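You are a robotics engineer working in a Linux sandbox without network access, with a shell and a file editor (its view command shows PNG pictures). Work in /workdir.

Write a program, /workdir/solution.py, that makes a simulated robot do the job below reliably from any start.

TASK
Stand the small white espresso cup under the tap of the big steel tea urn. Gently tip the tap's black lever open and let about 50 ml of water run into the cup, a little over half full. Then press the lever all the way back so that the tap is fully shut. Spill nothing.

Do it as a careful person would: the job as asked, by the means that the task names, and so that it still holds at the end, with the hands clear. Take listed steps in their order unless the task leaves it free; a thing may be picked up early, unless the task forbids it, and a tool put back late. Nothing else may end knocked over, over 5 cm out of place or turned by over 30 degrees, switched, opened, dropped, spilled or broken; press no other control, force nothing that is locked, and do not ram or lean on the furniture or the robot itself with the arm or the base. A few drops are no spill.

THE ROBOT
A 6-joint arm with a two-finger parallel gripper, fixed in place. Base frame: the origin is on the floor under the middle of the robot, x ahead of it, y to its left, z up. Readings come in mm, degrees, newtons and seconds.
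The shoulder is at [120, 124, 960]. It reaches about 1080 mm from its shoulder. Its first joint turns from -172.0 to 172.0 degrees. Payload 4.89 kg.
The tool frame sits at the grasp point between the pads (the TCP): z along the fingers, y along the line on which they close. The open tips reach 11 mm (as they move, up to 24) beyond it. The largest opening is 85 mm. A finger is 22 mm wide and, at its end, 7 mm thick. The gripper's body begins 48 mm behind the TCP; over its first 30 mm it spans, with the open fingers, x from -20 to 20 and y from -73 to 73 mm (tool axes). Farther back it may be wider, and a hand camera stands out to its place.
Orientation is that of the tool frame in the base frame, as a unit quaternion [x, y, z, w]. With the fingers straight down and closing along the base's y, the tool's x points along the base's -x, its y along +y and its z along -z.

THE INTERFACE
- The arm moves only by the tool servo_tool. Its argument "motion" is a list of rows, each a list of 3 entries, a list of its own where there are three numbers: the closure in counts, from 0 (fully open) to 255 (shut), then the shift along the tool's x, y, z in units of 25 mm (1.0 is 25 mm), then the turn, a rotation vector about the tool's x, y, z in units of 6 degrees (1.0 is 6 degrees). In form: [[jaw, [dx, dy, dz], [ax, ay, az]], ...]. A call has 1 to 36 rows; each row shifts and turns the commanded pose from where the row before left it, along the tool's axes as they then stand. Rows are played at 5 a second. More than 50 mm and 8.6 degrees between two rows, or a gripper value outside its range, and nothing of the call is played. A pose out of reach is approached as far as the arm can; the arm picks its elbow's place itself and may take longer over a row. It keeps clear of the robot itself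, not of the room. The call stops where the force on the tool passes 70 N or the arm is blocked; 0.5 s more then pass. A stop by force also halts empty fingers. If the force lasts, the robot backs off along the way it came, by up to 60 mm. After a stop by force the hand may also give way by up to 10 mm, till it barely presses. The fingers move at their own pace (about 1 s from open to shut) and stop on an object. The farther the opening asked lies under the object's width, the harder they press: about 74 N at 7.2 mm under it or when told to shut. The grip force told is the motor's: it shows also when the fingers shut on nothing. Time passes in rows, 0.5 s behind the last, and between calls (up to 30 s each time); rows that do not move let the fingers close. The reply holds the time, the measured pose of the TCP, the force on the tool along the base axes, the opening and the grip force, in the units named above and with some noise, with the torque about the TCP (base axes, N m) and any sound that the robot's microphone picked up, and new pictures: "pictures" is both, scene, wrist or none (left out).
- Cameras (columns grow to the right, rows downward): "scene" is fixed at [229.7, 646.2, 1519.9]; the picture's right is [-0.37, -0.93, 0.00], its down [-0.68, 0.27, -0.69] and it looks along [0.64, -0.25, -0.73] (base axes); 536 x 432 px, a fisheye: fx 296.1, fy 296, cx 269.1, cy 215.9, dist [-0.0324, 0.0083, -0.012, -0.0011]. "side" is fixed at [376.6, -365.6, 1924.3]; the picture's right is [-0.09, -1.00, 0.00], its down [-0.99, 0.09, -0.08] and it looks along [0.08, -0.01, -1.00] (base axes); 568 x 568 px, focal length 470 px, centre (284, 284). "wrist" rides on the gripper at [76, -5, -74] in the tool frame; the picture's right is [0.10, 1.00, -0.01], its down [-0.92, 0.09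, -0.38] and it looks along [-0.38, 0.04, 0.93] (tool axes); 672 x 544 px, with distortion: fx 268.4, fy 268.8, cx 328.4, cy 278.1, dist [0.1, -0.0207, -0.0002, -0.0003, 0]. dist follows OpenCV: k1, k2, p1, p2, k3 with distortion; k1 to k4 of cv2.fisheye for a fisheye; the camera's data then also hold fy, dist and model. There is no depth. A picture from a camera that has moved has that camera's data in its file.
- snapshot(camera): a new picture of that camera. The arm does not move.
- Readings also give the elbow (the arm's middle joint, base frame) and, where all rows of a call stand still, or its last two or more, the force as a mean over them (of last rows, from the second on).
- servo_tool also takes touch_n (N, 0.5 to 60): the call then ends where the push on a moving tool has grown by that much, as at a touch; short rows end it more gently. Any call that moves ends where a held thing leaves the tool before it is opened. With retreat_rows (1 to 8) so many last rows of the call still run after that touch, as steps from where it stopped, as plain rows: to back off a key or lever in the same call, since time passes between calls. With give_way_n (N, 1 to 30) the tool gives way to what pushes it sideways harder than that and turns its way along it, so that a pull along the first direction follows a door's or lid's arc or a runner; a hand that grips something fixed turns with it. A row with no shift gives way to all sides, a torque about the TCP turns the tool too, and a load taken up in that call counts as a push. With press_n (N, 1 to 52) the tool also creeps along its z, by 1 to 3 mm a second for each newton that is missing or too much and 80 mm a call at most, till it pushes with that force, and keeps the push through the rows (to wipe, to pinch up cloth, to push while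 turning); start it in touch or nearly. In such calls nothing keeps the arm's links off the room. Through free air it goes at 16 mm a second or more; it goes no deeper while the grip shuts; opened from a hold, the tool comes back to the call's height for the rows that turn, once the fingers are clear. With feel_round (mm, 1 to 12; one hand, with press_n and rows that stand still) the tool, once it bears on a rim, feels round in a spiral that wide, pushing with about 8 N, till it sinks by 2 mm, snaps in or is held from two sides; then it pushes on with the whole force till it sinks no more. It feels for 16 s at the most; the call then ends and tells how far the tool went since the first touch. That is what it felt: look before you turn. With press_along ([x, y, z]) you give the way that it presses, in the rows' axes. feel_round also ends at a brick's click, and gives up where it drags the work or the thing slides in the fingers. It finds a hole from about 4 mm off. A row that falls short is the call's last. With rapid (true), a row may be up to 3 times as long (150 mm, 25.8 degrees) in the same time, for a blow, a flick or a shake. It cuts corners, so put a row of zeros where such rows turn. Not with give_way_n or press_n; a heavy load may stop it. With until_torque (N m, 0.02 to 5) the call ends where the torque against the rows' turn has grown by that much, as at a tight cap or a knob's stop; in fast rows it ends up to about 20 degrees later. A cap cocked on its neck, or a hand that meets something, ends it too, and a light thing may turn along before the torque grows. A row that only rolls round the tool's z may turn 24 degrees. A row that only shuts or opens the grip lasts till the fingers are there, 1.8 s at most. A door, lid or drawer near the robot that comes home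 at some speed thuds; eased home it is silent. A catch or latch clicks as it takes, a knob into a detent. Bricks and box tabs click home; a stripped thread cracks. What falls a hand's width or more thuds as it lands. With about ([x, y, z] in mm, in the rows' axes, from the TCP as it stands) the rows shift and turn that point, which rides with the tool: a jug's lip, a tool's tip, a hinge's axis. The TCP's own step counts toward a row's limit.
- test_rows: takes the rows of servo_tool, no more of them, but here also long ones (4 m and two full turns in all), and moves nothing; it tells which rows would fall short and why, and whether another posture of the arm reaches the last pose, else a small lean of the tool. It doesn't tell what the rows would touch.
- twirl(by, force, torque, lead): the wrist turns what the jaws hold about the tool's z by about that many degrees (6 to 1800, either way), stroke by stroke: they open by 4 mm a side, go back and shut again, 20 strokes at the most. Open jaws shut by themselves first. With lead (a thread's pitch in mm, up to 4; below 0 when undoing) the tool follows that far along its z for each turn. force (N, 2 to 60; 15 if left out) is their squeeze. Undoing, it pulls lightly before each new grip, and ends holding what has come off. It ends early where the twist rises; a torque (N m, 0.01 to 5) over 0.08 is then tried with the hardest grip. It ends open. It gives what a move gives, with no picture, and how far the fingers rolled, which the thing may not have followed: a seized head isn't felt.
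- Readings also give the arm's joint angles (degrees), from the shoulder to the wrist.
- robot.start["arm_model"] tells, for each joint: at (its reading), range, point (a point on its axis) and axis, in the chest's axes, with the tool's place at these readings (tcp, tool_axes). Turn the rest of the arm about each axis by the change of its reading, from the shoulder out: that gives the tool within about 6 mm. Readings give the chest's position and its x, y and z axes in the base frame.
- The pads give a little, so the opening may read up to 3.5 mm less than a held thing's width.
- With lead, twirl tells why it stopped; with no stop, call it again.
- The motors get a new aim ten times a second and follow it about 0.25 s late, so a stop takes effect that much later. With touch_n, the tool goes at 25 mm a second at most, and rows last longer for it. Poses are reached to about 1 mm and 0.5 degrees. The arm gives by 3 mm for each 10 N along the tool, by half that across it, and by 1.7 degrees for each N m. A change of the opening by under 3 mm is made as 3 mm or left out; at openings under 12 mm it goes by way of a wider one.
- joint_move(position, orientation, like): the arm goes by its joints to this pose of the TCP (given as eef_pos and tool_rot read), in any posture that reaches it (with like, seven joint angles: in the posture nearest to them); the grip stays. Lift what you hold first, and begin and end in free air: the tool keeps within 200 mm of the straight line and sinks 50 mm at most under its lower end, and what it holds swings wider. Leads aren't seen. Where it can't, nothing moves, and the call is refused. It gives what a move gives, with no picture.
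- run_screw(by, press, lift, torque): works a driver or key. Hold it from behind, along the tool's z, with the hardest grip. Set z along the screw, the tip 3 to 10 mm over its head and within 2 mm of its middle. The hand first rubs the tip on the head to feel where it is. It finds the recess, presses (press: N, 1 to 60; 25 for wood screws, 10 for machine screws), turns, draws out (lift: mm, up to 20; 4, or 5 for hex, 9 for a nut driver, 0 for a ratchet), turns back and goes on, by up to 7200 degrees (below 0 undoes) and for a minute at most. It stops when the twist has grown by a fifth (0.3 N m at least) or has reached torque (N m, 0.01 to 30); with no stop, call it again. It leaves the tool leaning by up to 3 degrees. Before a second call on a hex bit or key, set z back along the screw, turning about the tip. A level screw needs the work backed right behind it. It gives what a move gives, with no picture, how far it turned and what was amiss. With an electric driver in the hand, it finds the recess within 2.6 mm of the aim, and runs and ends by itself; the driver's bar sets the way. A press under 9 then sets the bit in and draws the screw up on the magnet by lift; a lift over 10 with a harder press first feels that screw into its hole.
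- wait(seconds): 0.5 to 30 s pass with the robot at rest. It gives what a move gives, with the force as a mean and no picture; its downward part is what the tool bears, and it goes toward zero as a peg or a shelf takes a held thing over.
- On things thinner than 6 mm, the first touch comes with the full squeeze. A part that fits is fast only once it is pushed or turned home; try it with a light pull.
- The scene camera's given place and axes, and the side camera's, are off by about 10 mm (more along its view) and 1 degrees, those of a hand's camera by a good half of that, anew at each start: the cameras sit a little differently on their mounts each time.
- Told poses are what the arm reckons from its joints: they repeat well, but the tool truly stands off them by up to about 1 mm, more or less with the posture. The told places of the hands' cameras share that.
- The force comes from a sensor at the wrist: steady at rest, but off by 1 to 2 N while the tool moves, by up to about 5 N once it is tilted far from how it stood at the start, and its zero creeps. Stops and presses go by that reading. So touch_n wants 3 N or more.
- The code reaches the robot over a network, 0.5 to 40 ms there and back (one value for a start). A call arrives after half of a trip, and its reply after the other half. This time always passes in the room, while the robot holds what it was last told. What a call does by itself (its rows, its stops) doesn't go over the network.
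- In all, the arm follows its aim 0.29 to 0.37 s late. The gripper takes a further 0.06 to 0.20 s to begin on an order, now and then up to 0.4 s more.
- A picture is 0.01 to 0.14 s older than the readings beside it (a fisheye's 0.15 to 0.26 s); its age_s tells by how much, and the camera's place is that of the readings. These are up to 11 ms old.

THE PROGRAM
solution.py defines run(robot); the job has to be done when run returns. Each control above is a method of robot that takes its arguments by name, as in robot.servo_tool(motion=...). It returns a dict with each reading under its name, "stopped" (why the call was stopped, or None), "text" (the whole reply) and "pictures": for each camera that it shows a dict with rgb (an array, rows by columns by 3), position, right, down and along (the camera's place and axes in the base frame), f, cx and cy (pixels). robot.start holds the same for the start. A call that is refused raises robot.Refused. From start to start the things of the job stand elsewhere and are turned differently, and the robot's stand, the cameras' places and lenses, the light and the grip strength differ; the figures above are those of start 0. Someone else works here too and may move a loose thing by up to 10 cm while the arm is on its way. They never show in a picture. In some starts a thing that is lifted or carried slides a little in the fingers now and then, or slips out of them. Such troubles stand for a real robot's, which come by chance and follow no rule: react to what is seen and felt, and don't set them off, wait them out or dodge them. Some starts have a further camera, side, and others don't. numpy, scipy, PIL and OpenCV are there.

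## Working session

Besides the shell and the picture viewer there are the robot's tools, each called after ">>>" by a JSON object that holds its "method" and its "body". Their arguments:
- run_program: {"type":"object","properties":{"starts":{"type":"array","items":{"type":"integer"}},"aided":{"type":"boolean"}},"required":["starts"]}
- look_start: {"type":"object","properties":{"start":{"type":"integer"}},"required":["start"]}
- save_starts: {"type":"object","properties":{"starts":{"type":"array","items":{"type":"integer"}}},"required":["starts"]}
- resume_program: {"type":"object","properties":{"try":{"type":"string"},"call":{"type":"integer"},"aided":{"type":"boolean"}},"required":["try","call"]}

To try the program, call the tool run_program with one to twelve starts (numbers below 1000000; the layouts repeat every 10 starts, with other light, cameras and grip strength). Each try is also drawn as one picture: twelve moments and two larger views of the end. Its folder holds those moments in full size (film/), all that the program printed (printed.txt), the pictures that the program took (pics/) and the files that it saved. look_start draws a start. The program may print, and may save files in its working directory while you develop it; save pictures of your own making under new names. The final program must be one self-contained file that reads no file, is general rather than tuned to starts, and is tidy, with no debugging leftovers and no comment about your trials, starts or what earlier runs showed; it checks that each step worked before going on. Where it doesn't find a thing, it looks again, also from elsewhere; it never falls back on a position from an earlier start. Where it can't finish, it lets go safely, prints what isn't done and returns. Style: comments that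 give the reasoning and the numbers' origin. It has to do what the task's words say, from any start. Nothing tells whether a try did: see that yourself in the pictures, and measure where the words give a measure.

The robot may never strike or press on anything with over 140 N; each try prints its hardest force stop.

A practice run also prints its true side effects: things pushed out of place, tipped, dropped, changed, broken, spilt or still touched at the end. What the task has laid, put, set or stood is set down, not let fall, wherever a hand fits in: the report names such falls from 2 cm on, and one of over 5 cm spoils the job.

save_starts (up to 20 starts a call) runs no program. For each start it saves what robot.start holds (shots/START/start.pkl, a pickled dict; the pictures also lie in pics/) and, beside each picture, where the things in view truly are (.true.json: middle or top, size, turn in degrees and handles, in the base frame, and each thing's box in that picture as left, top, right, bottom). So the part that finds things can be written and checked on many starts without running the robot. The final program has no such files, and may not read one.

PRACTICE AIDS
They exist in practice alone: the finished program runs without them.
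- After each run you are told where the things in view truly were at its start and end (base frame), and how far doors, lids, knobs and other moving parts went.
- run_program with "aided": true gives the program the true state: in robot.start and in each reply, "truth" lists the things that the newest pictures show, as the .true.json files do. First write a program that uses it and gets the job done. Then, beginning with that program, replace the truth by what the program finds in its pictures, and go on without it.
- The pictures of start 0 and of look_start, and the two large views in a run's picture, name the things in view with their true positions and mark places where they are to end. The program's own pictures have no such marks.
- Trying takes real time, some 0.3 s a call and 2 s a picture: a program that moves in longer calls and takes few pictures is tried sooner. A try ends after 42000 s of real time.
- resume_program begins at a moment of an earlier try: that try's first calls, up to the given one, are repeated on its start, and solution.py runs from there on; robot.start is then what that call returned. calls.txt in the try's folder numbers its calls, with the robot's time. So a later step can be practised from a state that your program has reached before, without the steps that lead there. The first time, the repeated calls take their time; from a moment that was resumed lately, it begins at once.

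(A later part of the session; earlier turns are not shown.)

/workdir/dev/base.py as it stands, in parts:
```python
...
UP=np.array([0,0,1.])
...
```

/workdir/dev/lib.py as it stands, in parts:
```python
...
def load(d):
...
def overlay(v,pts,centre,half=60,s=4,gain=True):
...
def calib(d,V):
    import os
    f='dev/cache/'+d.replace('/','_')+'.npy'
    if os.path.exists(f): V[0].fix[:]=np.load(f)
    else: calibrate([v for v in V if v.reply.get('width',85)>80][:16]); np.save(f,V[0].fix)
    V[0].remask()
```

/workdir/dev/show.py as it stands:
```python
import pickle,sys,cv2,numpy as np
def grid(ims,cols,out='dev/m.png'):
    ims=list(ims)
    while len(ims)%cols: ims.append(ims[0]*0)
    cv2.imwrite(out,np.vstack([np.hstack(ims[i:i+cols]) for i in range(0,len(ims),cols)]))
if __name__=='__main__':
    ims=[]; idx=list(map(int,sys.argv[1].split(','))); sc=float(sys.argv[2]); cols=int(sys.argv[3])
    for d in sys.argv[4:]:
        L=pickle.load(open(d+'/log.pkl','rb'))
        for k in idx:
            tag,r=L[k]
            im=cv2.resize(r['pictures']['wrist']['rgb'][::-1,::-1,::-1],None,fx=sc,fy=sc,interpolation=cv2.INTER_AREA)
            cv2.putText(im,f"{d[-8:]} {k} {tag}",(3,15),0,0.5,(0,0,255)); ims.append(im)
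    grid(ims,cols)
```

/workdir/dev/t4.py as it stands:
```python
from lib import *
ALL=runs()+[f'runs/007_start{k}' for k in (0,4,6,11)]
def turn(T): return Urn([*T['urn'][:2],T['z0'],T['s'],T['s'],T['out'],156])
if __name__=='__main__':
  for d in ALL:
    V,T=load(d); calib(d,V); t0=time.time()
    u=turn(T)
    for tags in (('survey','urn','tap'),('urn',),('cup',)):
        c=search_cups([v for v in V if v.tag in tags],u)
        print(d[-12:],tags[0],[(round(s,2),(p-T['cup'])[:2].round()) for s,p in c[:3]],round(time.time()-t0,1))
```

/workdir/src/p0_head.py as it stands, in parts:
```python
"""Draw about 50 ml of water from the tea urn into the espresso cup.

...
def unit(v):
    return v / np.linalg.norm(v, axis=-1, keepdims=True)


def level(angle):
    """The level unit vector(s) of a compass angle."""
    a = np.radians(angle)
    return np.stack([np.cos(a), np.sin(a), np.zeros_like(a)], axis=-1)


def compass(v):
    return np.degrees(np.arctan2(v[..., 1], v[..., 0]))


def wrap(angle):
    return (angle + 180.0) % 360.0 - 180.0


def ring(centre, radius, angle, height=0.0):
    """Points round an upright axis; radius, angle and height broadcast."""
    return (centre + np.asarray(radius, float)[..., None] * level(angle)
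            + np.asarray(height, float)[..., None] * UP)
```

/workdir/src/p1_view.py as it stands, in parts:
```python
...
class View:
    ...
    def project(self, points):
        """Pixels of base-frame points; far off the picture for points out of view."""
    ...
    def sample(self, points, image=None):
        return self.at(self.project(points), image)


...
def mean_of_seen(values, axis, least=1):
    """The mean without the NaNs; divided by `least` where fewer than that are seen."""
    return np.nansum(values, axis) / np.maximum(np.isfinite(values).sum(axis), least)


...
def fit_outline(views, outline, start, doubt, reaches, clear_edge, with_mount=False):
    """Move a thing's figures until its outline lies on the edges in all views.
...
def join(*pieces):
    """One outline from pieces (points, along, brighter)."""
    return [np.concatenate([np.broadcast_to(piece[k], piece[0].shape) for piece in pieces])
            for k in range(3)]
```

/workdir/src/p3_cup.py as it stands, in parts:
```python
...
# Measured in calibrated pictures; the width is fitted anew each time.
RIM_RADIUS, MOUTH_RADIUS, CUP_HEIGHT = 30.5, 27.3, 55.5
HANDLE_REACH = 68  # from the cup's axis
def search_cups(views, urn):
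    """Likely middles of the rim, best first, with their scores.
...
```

View /workdir/dev/m.png

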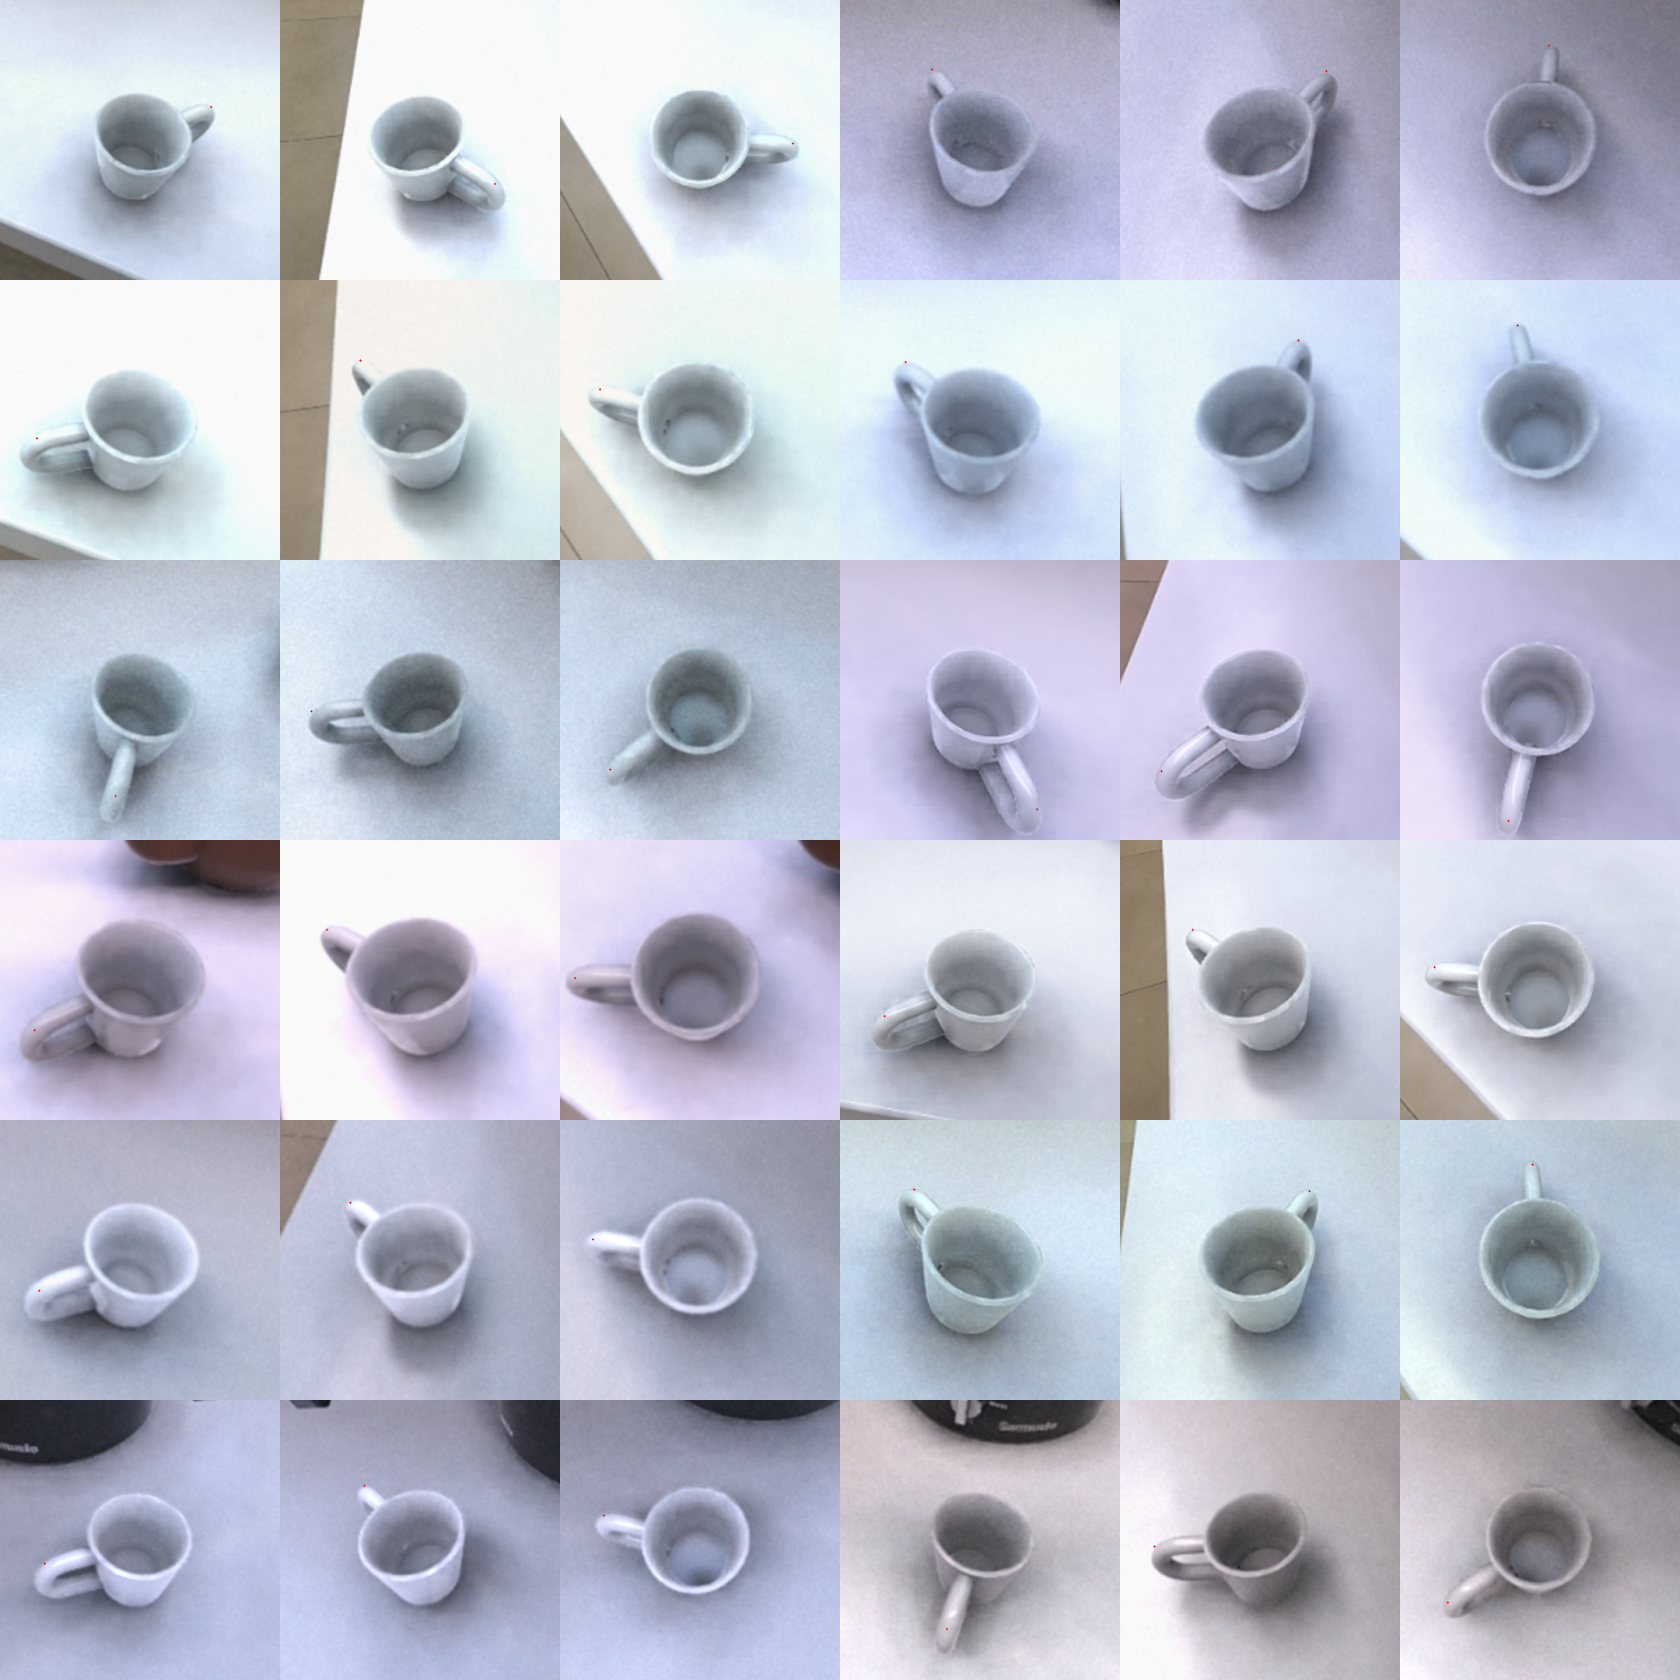

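```bash
cd /workdir && cat >> src/p3_cup.py <<'EOF'


def rim_outline(figures, view):
    """Both edges of the rim (figures: its middle and a width factor); the inside lies in shade."""
    angles = np.arange(0.0, 360, 10)
    return join((ring(figures[:3], RIM_RADIUS * figures[3], angles), level(angles + 90), 0 * UP),
                (ring(figures[:3], MOUTH_RADIUS * figures[3], angles), level(angles + 90), level(angles)))


def find_handle(views, rim):
    """The compass angle at which all views show edges along the handle's loop."""
    angles = np.arange(0.0, 360, 2)
    loop = ring(rim, [42, 48, 54, 59, 62, 61], angles[:, None], [-9, -9, -11, -15, -21, -28])
    energies = []
    for view in views:
        detail = np.abs(view.grey - cv2.GaussianBlur(view.grey, (0, 0), 2.5))
        energy = np.log(view.sample(loop, cv2.GaussianBlur(detail, (0, 0), 4)) + 0.002)
        energies.append(energy - np.nanmedian(energy))
    scores = mean_of_seen(np.array(energies), (0, 2))
    return angles[np.argmax(ndimage.gaussian_filter1d(scores, 2, mode="wrap"))], scores
EOF
cat > dev/t6.py <<'EOF'
from lib import *
from t4 import ALL,turn
ims=[]
for d in ALL:
    V,T=load(d); calib(d,V); u=turn(T)
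    C=[v for v in V if v.tag=='cup']
    p=search_cups(C,u)[0][1]
    f,sh=fit_outline(C,rim_outline,[*p,1],[5,5,5,.04],(2,2,1.5),0.015)
    h,sc=find_handle(C,f[:3]); o=sc[np.abs(wrap(np.arange(0,360,2)-h))>30].max()
    hs=[round(wrap(find_handle([v],f[:3])[0]-T['handle'])) for v in C]
    one=[np.round(fit_outline([v],rim_outline,f+[2,-1,0,0],[5,5,.1,.001],(2,2,1.5),0.015)[0][:2]-f[:2],1) for v in C]
    print(d[-12:],(f[:3]-T['cup']).round(1),round(f[3]/T['s'],3),sh,'handle',round(wrap(h-T['handle'])),round(sc.max(),2),round(o,2),hs,one)
    ims+= [overlay(v,rim_outline(f,v)[0],f[:3],50,3) for v in C[1:]]
grid(ims[:24],6)
EOF
python dev/t6.py | sed 's/array//g; s/np.float64//g'
```

```text
s/008_start1 [ 2.8 -2.2 -2.4] 0.984 [0.46 0.44 0.41] handle -10 2.03 1.01 [-10, -152, -10] [([ 0.1, -1. ]), ([-0. ,  0.2]), ([0.5, 1. ])]
s/008_start2 [-0.2 -0.9  0.3] 1.014 [0.73 0.66 0.88] handle -3 1.69 0.27 [1, -7, -3] [([ 0. , -0.1]), ([0. , 0.2]), ([ 0.1, -0. ])]
s/008_start3 [ 0.6  2.9 -0.6] 0.97 [0.47 0.52 0.58] handle 5 2.36 1.12 [5, 5, 5] [([ 1.2, -0. ]), ([0.9, 0.1]), ([ 2.9, -1.3])]
s/008_start5 [ 0.9  0.4 -2.5] 1.003 [0.6  0.71 0.43] handle -3 1.85 0.49 [9, -7, -3] [([ 0.7, -0.2]), ([ 0.1, -0.5]), ([ 1.9, -0.7])]
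s/008_start7 [ 0.4  0.6 -0.3] 1.029 [0.73 0.6  0.66] handle 5 1.5 0.21 [-3, 9, 3] [([-0.1,  0. ]), ([-0. , -0.2]), ([0.1, 0.1])]
s/008_start8 [0.  0.8 0.7] 1.02 [0.83 0.53 0.82] handle 3 1.85 0.63 [-11, 11, 5] [([ 0.1, -0.2]), ([ 1.8, -2.4]), ([ 0.2, -0. ])]
s/008_start9 [0.9 0.6 1. ] 0.991 [0.61 0.6  0.5 ] handle 4 2.27 0.3 [4, 4, 4] [([ 1.8, -0.4]), ([ 2.9, -2. ]), ([ 2.2, -0. ])]
/008_start13 [ 0.1  0.8 -2.4] 0.984 [0.54 0.64 0.58] handle 5 2.26 1.13 [3, 5, 5] [([ 2. , -0.1]), ([ 2.5, -1.9]), ([ 2.9, -2. ])]
/008_start14 [-0.4  0.4  0.8] 0.962 [0.53 0.56 0.6 ] handle -4 1.78 0.42 [-6, 0, -4] [([ 2.8, -2.3]), ([ 1.8, -1.4]), ([ 3.4, -1.5])]
/008_start15 [ 0.8  0.8 -2.1] 0.985 [0.48 0.63 0.54] handle -1 1.84 0.35 [5, -5, -1] [([ 1.9, -1. ]), ([ 3.1, -2.1]), ([ 3. , -0.6])]
/008_start16 [-1.   2.  -0.6] 1.007 [0.96 0.83 0.85] handle 1 1.94 0.25 [9, -1, -1] [([ 0.2, -0. ]), ([-0.2, -0. ]), ([ 0.2, -0.3])]
/008_start20 [0.6 0.6 0.6] 1.018 [0.66 0.75 0.73] handle 5 1.8 0.19 [3, 9, 5] [([0.1, 0.1]), ([-0.1,  0.1]), ([ 0.2, -0.1])]
s/007_start0 [ 1.6  1.4 -0.7] 1.02 [0.79 0.65 0.68] handle 5 1.86 0.3 [-1, 9, 5] [([ 2.2, -1. ]), ([-0.2,  0.1]), ([0.4, 0.2])]
s/007_start4 [-2.   0.7  1.3] 0.988 [0.35 0.83 0.46] handle 0 1.99 0.51 [-4, 0, 0] [([ 1.5, -0.5]), ([ 0.1, -0. ]), ([1.9, 1.5])]
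s/007_start6 [-2.1  1.2  0.8] 0.984 [0.4  0.61 0.49] handle 1 1.63 0.26 [9, -1, -1] [([1. , 0.5]), ([ 1. , -0.4]), ([0.9, 0.2])]
/007_start11 [-1.5  0.7 -2.7] 0.993 [0.61 0.67 0.58] handle -6 1.98 0.84 [-6, -160, -6] [([ 0.9, -0.1]), ([ 3.5, -1.9]), ([ 3.2, -0.3])]ALL:404: RuntimeWarning: invalid value encountered in divide
```

View /workdir/dev/m.png

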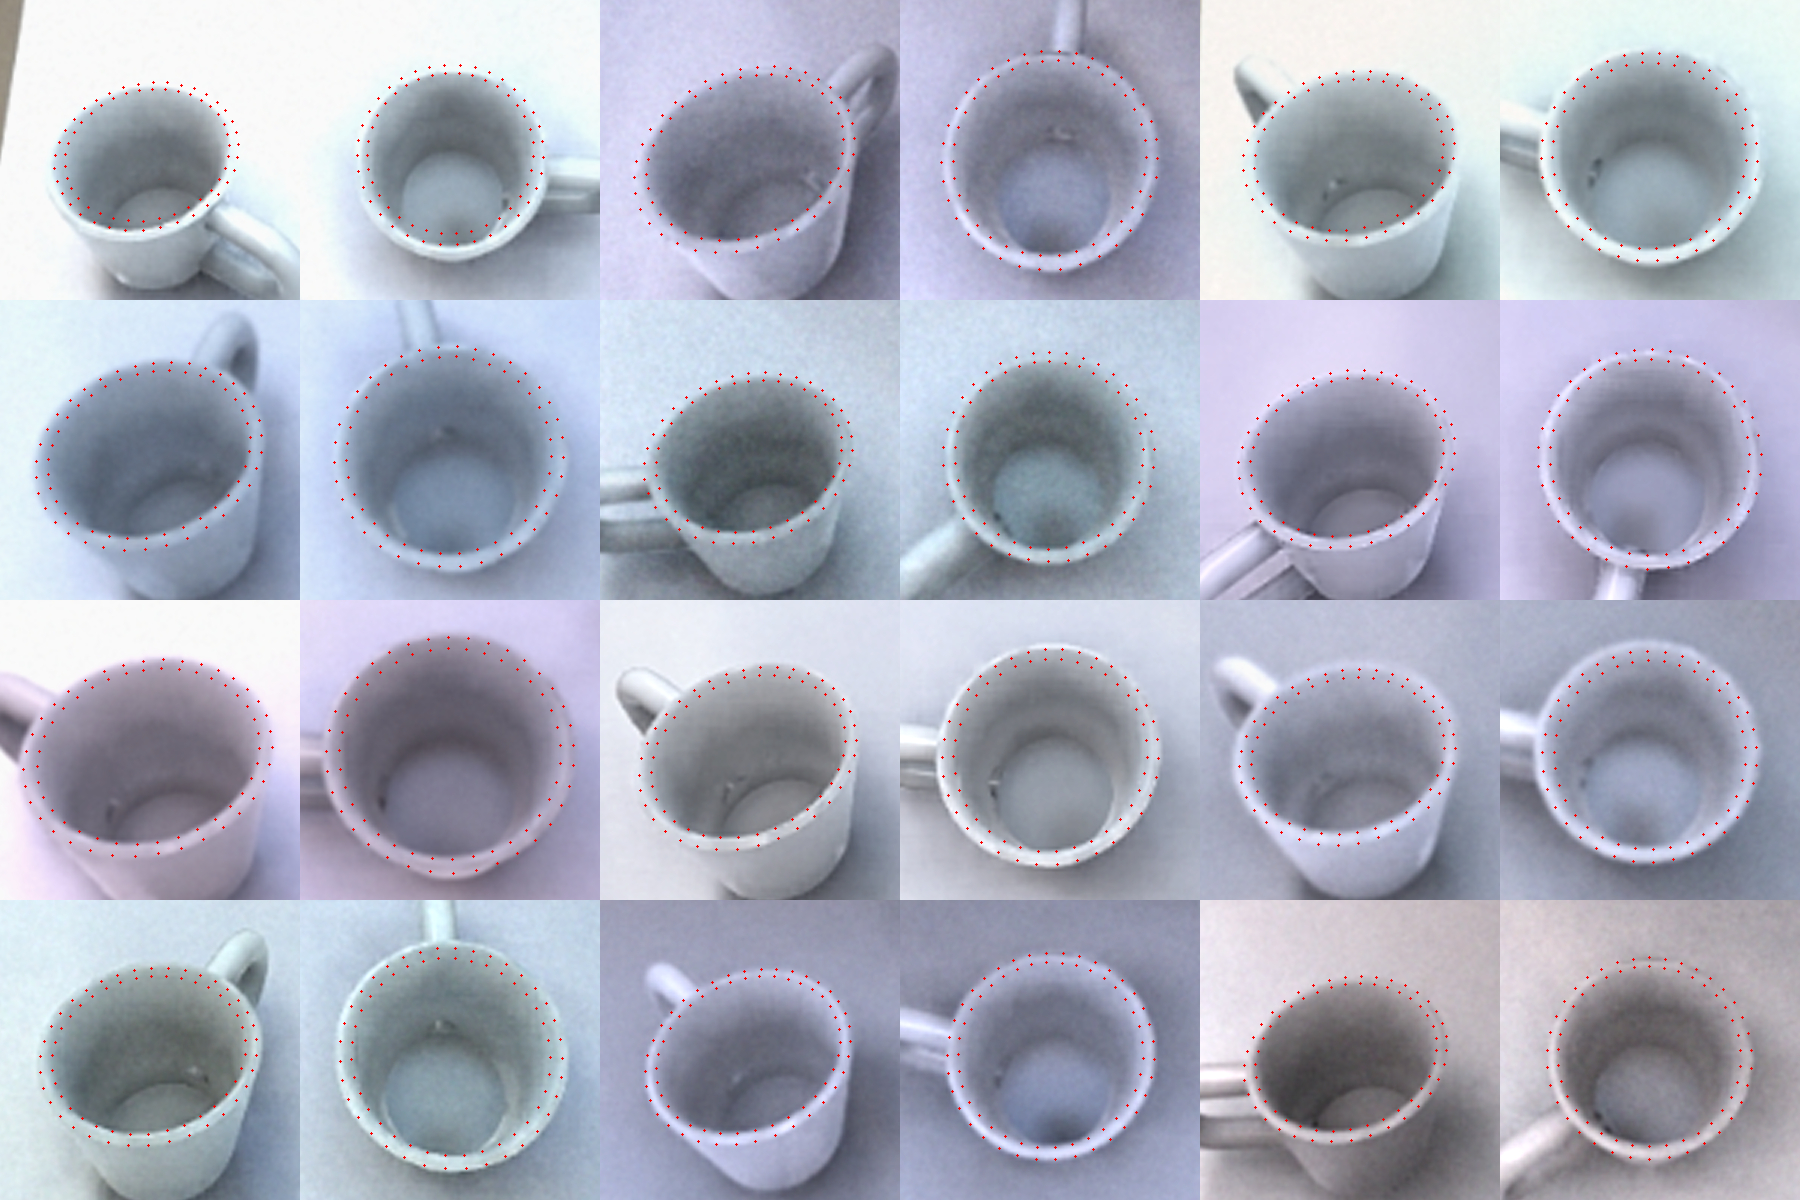

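```bash
cd /workdir && python - <<'EOF'
s=open('src/p3_cup.py').read()
a=s.index("def rim_outline"); b=s.index("def find_handle")
s=s[:a]+'''def spot_rim(view, rim):
    """The rim within 8 mm of `rim`, taken to be at that height: middle, width factor, score.

    The rim's two edges are easily mixed up, so all places and sizes are tried. The
    sharp edge is the outer one on the far side and the inner one on the near side.
    """
    step, reach = 0.5, 16
    x, y = np.mgrid[-80 - reach:81 + reach, -80 - reach:81 + reach] * step
    offsets = np.stack([x, y, 0 * x], axis=-1)
    radius, outward = np.hypot(x, y), level(compass(offsets))
    slope = np.nan_to_num(view.sample(rim + offsets + 0.6 * outward) - view.sample(rim + offsets - 0.6 * outward))
    edges = np.log1p(np.abs(slope) / 0.02)
    near = outward @ level(compass(view.place - rim))
    inner = (slice(reach, -reach),) * 2

    def along(image, weights):
        return fftconvolve(image, weights[inner][::-1, ::-1], "valid")

    best = (None, None, -np.inf)
    for wide in np.arange(0.88, 1.121, 0.01):
        within, mouth, outer, beyond = [band / band.sum() for band in (
            np.exp(-0.5 * ((radius / wide - r) / 0.6) ** 2)
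            for r in (MOUTH_RADIUS - 3.5, MOUTH_RADIUS, RIM_RADIUS, RIM_RADIUS + 3.5))]
        scores = (along(edges * np.sign(slope), mouth * (1 + 0.7 * near))
                  + along(edges, outer * (1 - 0.7 * near) - within - beyond))
        i, j = np.unravel_index(np.argmax(scores), scores.shape)
        if scores[i, j] > best[2]:
            best = (rim + step * np.array([i - reach, j - reach, 0]), wide, scores[i, j])
    return best


def fit_rim(views, rim, height_doubt):
    """Where the sight lines to the rim cross: middle, width factor, score and the lines' worst miss."""
    expected = rim[2]
    for _ in range(2):
        spots, wides, scores = map(np.array, zip(*[spot_rim(view, rim) for view in views]))
        sights = unit(spots - [view.place for view in views])

        def misses(middle):
            return np.cross(middle - spots, sights)

        rim = least_squares(lambda m: np.r_[misses(m).ravel() / 0.5, (m[2] - expected) / height_doubt], rim).x
    return rim, wides.mean(), scores, np.linalg.norm(misses(rim), axis=1).max()


'''+s[b:]
s=s.replace("30.5, 27.3, 55.5","30.7, 27.0, 55.5")
open('src/p3_cup.py','w').write(s)
EOF
cat > dev/t6.py <<'EOF'
from lib import *
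from t4 import ALL,turn
ims=[]
def rings(f,w): A=np.arange(0,360,10.); return np.r_[ring(f,RIM_RADIUS*w,A),ring(f,MOUTH_RADIUS*w,A)]
for d in ALL:
    V,T=load(d); calib(d,V); u=turn(T)
    C=[v for v in V if v.tag=='cup']
    p=search_cups(C,u)[0][1]; t0=time.time()
    f,w,sh,miss=fit_rim(C,p,3); t1=time.time()-t0
    h,sc=find_handle(C,f[:3]); o=sc[np.abs(wrap(np.arange(0,360,2)-h))>30].max()
    print(d[-12:],(f[:3]-T['cup']).round(1),round(w/T['s'],3),sh,round(miss,1),'handle',round(wrap(h-T['handle'])),round(sc.max(),2),round(o,2),round(t1,2),round(spot_rim(C[0],f+[25,0,0])[2],2))
    ims+= [overlay(v,rings(f,w),f[:3],50,3) for v in C[1:]]
grid(ims[:24],6)
EOF
python dev/t6.py | sed 's/array//g; s/np.float64//g'
```

```text
s/008_start1 [-0.4 -0.4 -1.5] 0.987 [2.06 2.13 1.7 ] 0.9 handle -6 1.91 0.97 0.73 -0.03
s/008_start2 [ 0.3 -1.3 -2.4] 0.997 [1.36 1.96 1.53] 0.2 handle -3 1.76 0.28 0.75 -0.02
s/008_start3 [ 1.3  1.9 -3.1] 0.98 [1.7  1.9  1.82] 0.5 handle 5 2.38 1.09 0.79 -0.08
s/008_start5 [ 0.6  0.4 -2.2] 1.003 [1.83 2.08 1.41] 1.0 handle -3 1.85 0.51 0.77 0.03
s/008_start7 [-0.2  0.8 -1.5] 0.993 [1.77 2.17 1.56] 0.8 handle 3 1.51 0.19 0.78 -0.11
s/008_start8 [-0.3  1.3 -1.1] 0.98 [1.87 2.   1.65] 0.3 handle 3 1.82 0.58 0.67 -0.1
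s/008_start9 [1.5 0.6 0.9] 1.0 [1.97 2.26 1.71] 0.3 handle 4 2.25 0.3 0.77 -0.08
/008_start13 [ 0.8  1.  -2.7] 0.987 [1.74 1.9  1.79] 0.6 handle 5 2.23 1.12 0.75 -0.11
/008_start14 [1.4 0.9 1.4] 1.007 [1.94 1.8  1.93] 0.3 handle -2 1.76 0.4 0.65 -0.07
/008_start15 [ 1.6  0.  -2.6] 1.003 [1.66 2.12 1.5 ] 0.9 handle -1 1.81 0.32 0.63 -0.02
/008_start16 [-0.8  2.  -0.9] 1.007 [2.13 2.2  2.04] 0.0 handle 1 1.94 0.25 0.65 -0.21
/008_start20 [ 0.2  0.7 -0.5] 0.99 [2.14 2.3  1.61] 1.3 handle 5 1.8 0.19 0.67 -0.04
s/007_start0 [ 0.9  1.5 -1.4] 0.99 [1.73 1.96 1.34] 1.3 handle 5 1.86 0.25 0.67 0.0
s/007_start4 [ 0.5  1.6 -1.4] 1.013 [1.96 1.63 1.71] 0.3 handle 0 1.9 0.46 0.67 -0.12
s/007_start6 [ 0.1  2.4 -2.5] 0.983 [1.59 1.59 1.51] 0.4 handle 1 1.6 0.25 0.67 -0.24
/007_start11 [-1.1  0.2 -3.6] 0.99 [2.03 2.44 1.8 ] 0.5 handle -6 1.99 0.83 0.66 -0.04ALL:404: RuntimeWarning: invalid value encountered in divide
```

View /workdir/dev/m.png

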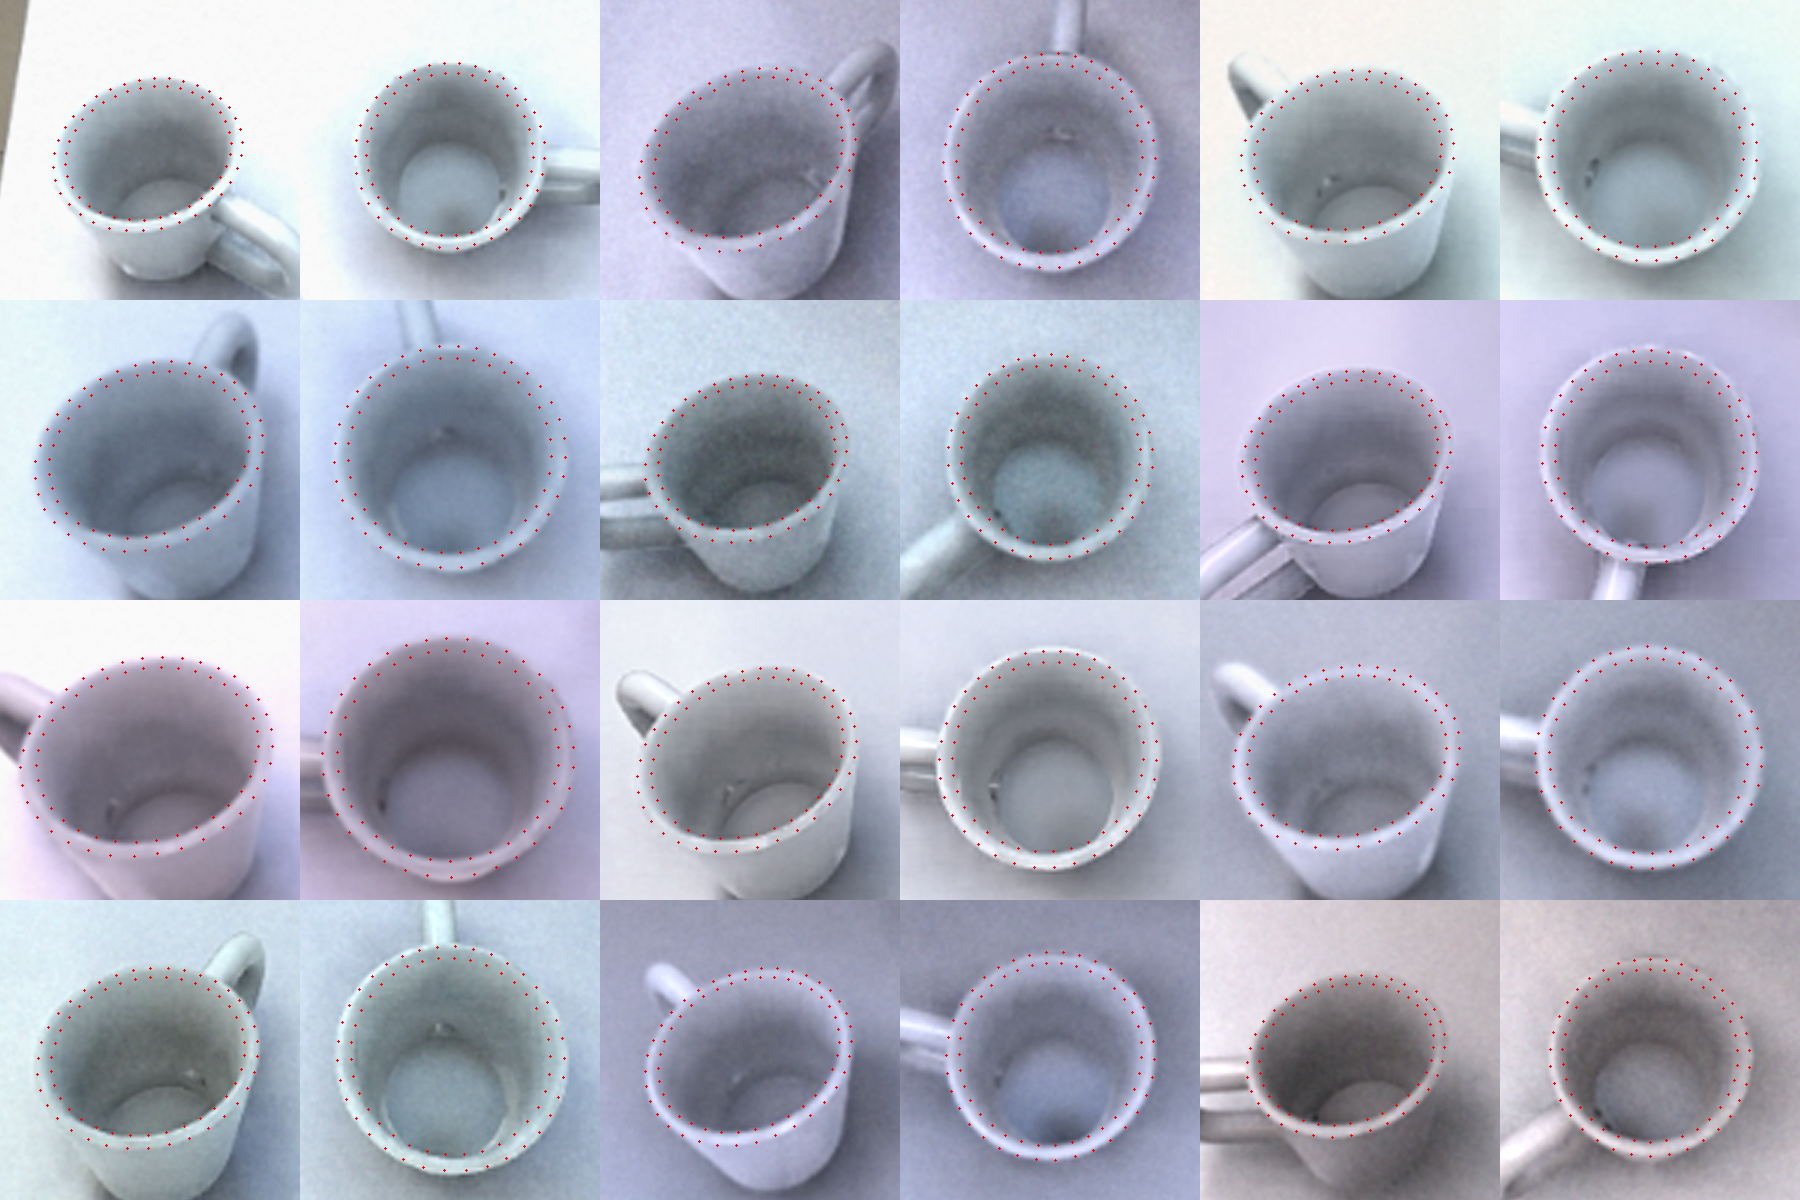

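```bash
cd /workdir && cat > src/p4_room.py <<'EOF'


# ---------------------------------------------------------------- the other things

def bare_counter(view, seeds):
    """1 where the picture shows the plain counter: the edgeless patch that most seeds lie in."""
    detail = cv2.GaussianBlur(view.colour, (0, 0), 1.0) - cv2.GaussianBlur(view.colour, (0, 0), 2.2)
    detail = cv2.GaussianBlur(np.abs(detail.mean(axis=2)), (0, 0), 1.2)
    disc = cv2.getStructuringElement(cv2.MORPH_ELLIPSE, (13, 13))  # bridges gaps in faint edges
    _, patches = cv2.connectedComponents(cv2.erode(((detail < 0.008) & ~view.hand).astype(np.uint8), disc))
    pixels = view.project(seeds[np.isfinite(view.sample(seeds))]).astype(int)
    votes = np.bincount(patches[pixels[:, 1], pixels[:, 0]], minlength=2)[1:]
    patch = (patches == np.argmax(votes) + 1) & (votes.max() >= 5)
    return cv2.dilate(cv2.dilate(patch.astype(np.float32), disc), np.ones((5, 5)))


def map_things(views, urn, rim):
    """Points, 10 mm apart, that may lie inside something that stands on the counter.

    A point is free if bare counter shows through it, or if it lies before the counter's edge.
    """
    foot = np.r_[rim[:2], urn.counter]
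    seeds = np.r_[np.linspace(foot, urn.under_tap, 30), ring(urn.foot, 180, urn.facing + np.arange(-60, 61, 4))]
    step = 10
    low, high = np.minimum(foot, urn.under_tap) - 400, np.maximum(foot, urn.under_tap) + 400
    x, y, z = np.mgrid[low[0]:high[0]:step, low[1]:high[1]:step, 0:171:step]
    points = np.stack([x, y, urn.counter + z], axis=-1)
    shows = np.array([view.sample(points, bare_counter(view, seeds)) for view in views])
    free = np.nansum(shows, axis=0) > 0.5
    top = points[:, :, 0, :2][np.nansum(shows, axis=0)[:, :, 0] > 1.5]
    # The counter and all that lies behind it, seen from the robot.
    hull = cv2.convexHull(((np.r_[top, 4 * top] - low[:2]) / step)[:, ::-1].round().astype(np.int32))
    over_counter = cv2.fillConvexPoly(np.zeros(x.shape[:2], np.uint8), hull, 1) > 0
    return points[~free & over_counter[..., None] & (z > 15)]
EOF
cat > dev/t7.py <<'EOF'
from lib import *
from t4 import ALL,turn
ims=[];ms=[]
def plot(P,T,u,size=400,sc=0.4):
    c=(T['cup']+u.under_tap)/2
    im=np.full((size,size,3),255,np.uint8); px=lambda p:(int(size/2-(p[1]-c[1])*sc),int(size/2-(p[0]-c[0])*sc))
    for p in P[np.argsort(P[:,2])]:
        h=(p[2]-T['z0'])/170; q=px(p); cv2.rectangle(im,(q[0]-2,q[1]-2),(q[0]+2,q[1]+2),[int(k) for k in cv2.applyColorMap(np.uint8([[min(255,h*255)]]),cv2.COLORMAP_JET)[0,0]],-1)
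    for (n,_),t in T['all'].items():
        if n in('teapot','saucer','espresso cup'):
            B=[np.array(t['centre'])+a*t['size'][0]/2*level(t['yaw'])+b*t['size'][1]/2*level(t['yaw']+90) for a,b in((1,1),(1,-1),(-1,-1),(-1,1))]
            cv2.polylines(im,[np.array([px(b) for b in B])],True,(0,0,0))
    cv2.circle(im,px(u.foot),int(113*sc),(0,0,0)); cv2.circle(im,px(u.under_tap),int(30*sc),(255,0,255))
    return im
if __name__=='__main__':
  for d in ALL[:12]:
    V,T=load(d); calib(d,V); u=turn(T); t0=time.time()
    W=[v for v in V if v.tag!='near']
    P=map_things(W,u,T['cup']); print(d,len(P),round(time.time()-t0,1))
    im=plot(P,T,u); cv2.putText(im,d[-8:],(3,15),0,.5,(0,0,0)); ims.append(im)
    foot = np.r_[T['cup'][:2], u.counter]
    seeds = np.r_[np.linspace(foot, u.under_tap, 30), ring(u.foot, 180, u.facing + np.arange(-60, 61, 4))]
    for k in (7,8,11):
        m=V[k].rgb[:,:,::-1].copy(); b=bare_counter(V[k],seeds)>0; m[b,0]//=2; ms.append(cv2.resize(m[::-1,::-1],(280,226),interpolation=cv2.INTER_AREA))
  grid(ims,4); grid(ms,6,'dev/m2.png')
EOF
python dev/t7.py
```

```text
Still running in the background as job /tmp/bash_jobs.1000/bc1a92cc2949 (pid 2680).
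```

View /workdir/dev/m.png

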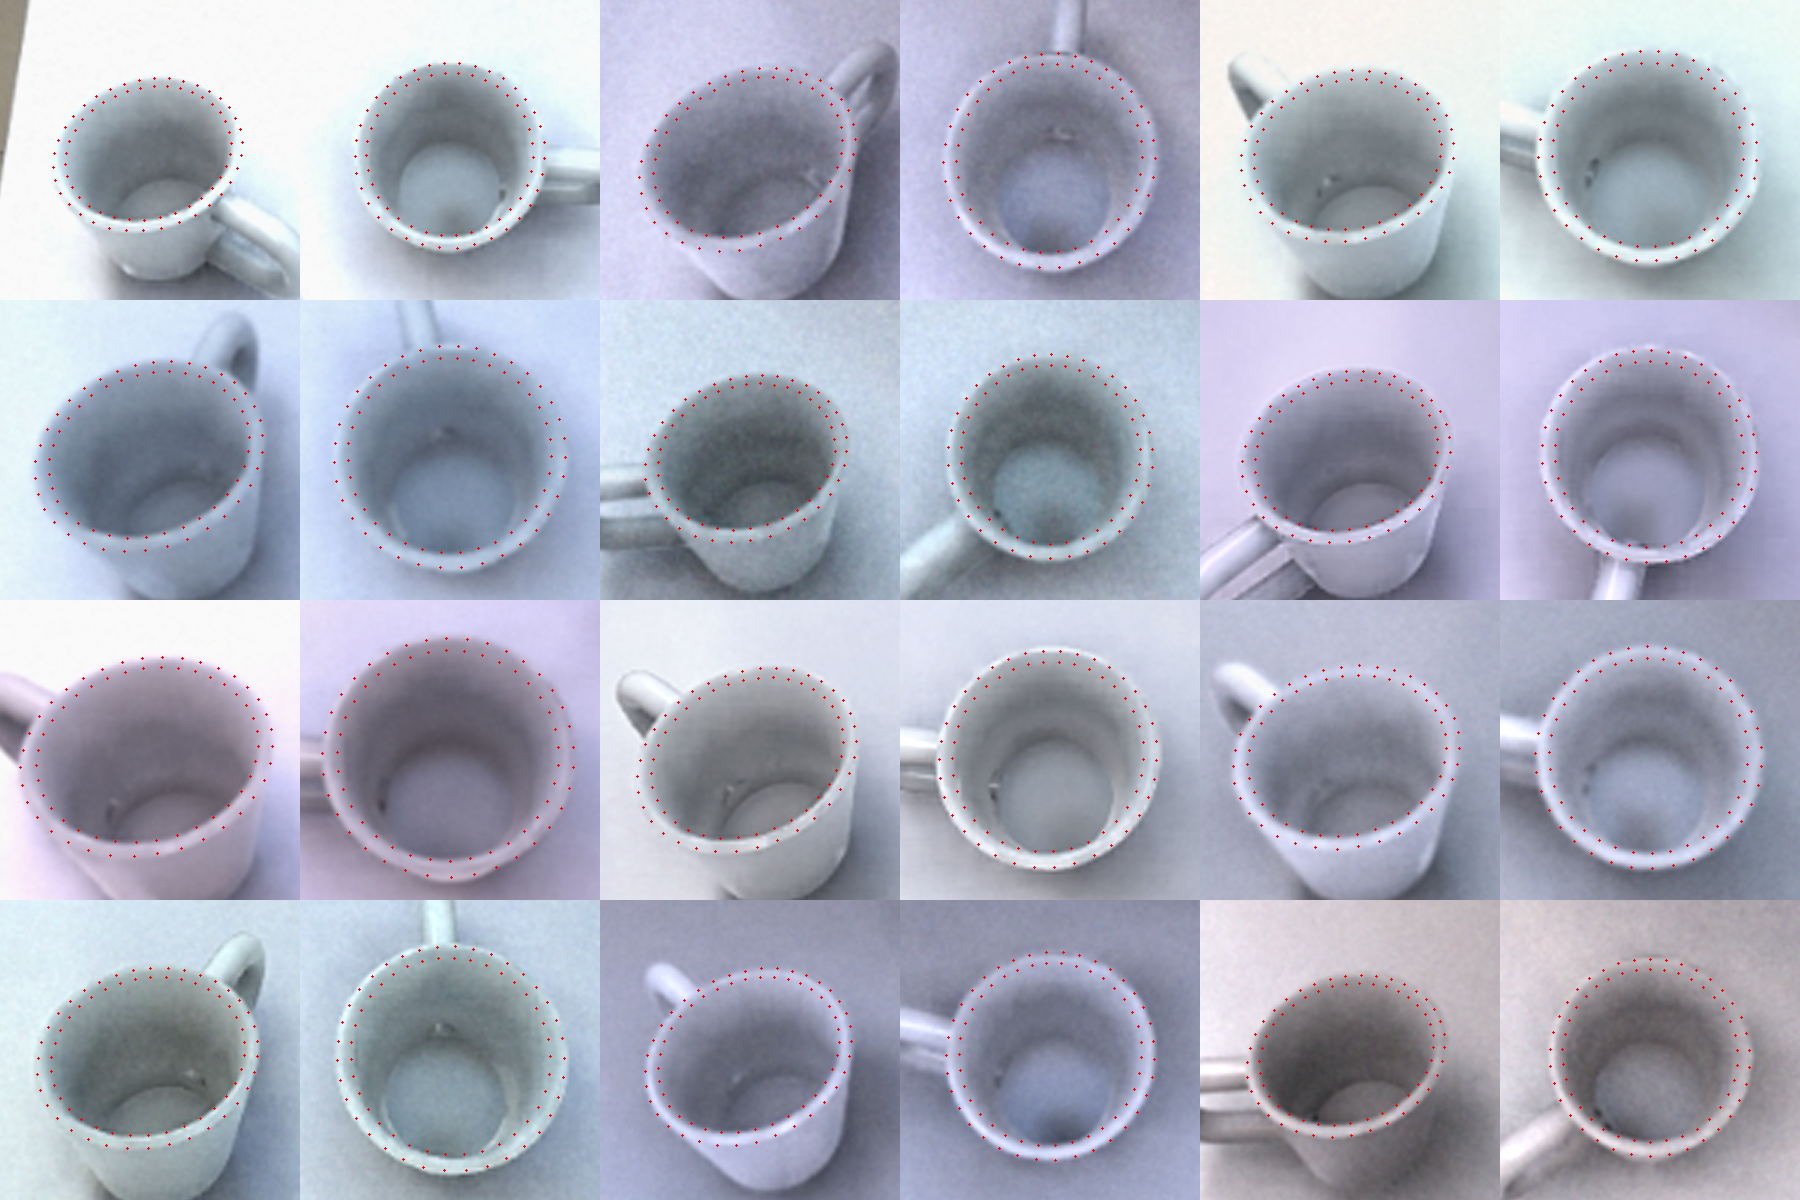

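View /workdir/dev/m2.png

```text
The path /workdir/dev/m2.png does not exist. Please provide a valid path.
```

```bash
cd /workdir && J=/tmp/bash_jobs.1000/bc1a92cc2949; cat $J/stdout $J/stderr; ls $J; ps aux | grep t7.py | head -3; ls -la dev/m*.png src
```

```text
pid
stderr
stdout
waiter
agent     2818  0.0  0.0   4320  2640 ?        S    11:30   0:00 grep t7.py
-rw-r--r-- 1 agent agent 2243975 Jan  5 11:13 dev/m.png
-rw-r--r-- 1 agent agent 3251042 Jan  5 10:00 dev/m_scene.png
-rw-r--r-- 1 agent agent 3520571 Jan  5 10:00 dev/m_side.png
-rw-r--r-- 1 agent agent 2956216 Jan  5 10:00 dev/m_wrist.png

src:
total 44
drwxr-xr-x 2 agent agent 4096 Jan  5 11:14 .
drwxr-xr-x 8 agent agent 4096 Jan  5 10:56 ..
-rw-r--r-- 1 agent agent 1635 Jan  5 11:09 p0_head.py
-rw-r--r-- 1 agent agent 8796 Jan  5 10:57 p1_view.py
-rw-r--r-- 1 agent agent 7383 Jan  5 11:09 p2_urn.py
-rw-r--r-- 1 agent agent 4323 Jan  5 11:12 p3_cup.py
-rw-r--r-- 1 agent agent 2035 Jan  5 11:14 p4_room.py
```

```bash
cd /workdir && kill -- -$(cat /tmp/bash_jobs.1000/bc1a92cc2949/pid); python - <<'EOF'
s=open('dev/t7.py').read()
s=s.replace("[int(k) for k in cv2.applyColorMap(np.uint8([[min(255,h*255)]]),cv2.COLORMAP_JET)[0,0]]","JET[int(min(255,h*255))]")
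s=s.replace("ims=[];ms=[]","ims=[];ms=[]\nJET=cv2.applyColorMap(np.arange(256,dtype=np.uint8)[None],cv2.COLORMAP_JET)[0].tolist()")
open('dev/t7.py','w').write(s)
EOF
timeout 200 python -u dev/t7.py
```

```text
runs/008_start1 56744 0.4
runs/008_start2 58922 0.4
runs/008_start3 51416 0.4
runs/008_start5 57313 0.4
runs/008_start7 55010 0.5
runs/008_start8 62093 0.5
runs/008_start9 54411 0.4
runs/008_start13 47916 0.5
runs/008_start14 71438 0.5
runs/008_start15 57689 0.5
runs/008_start16 39145 0.4
runs/008_start20 51476 0.4
```

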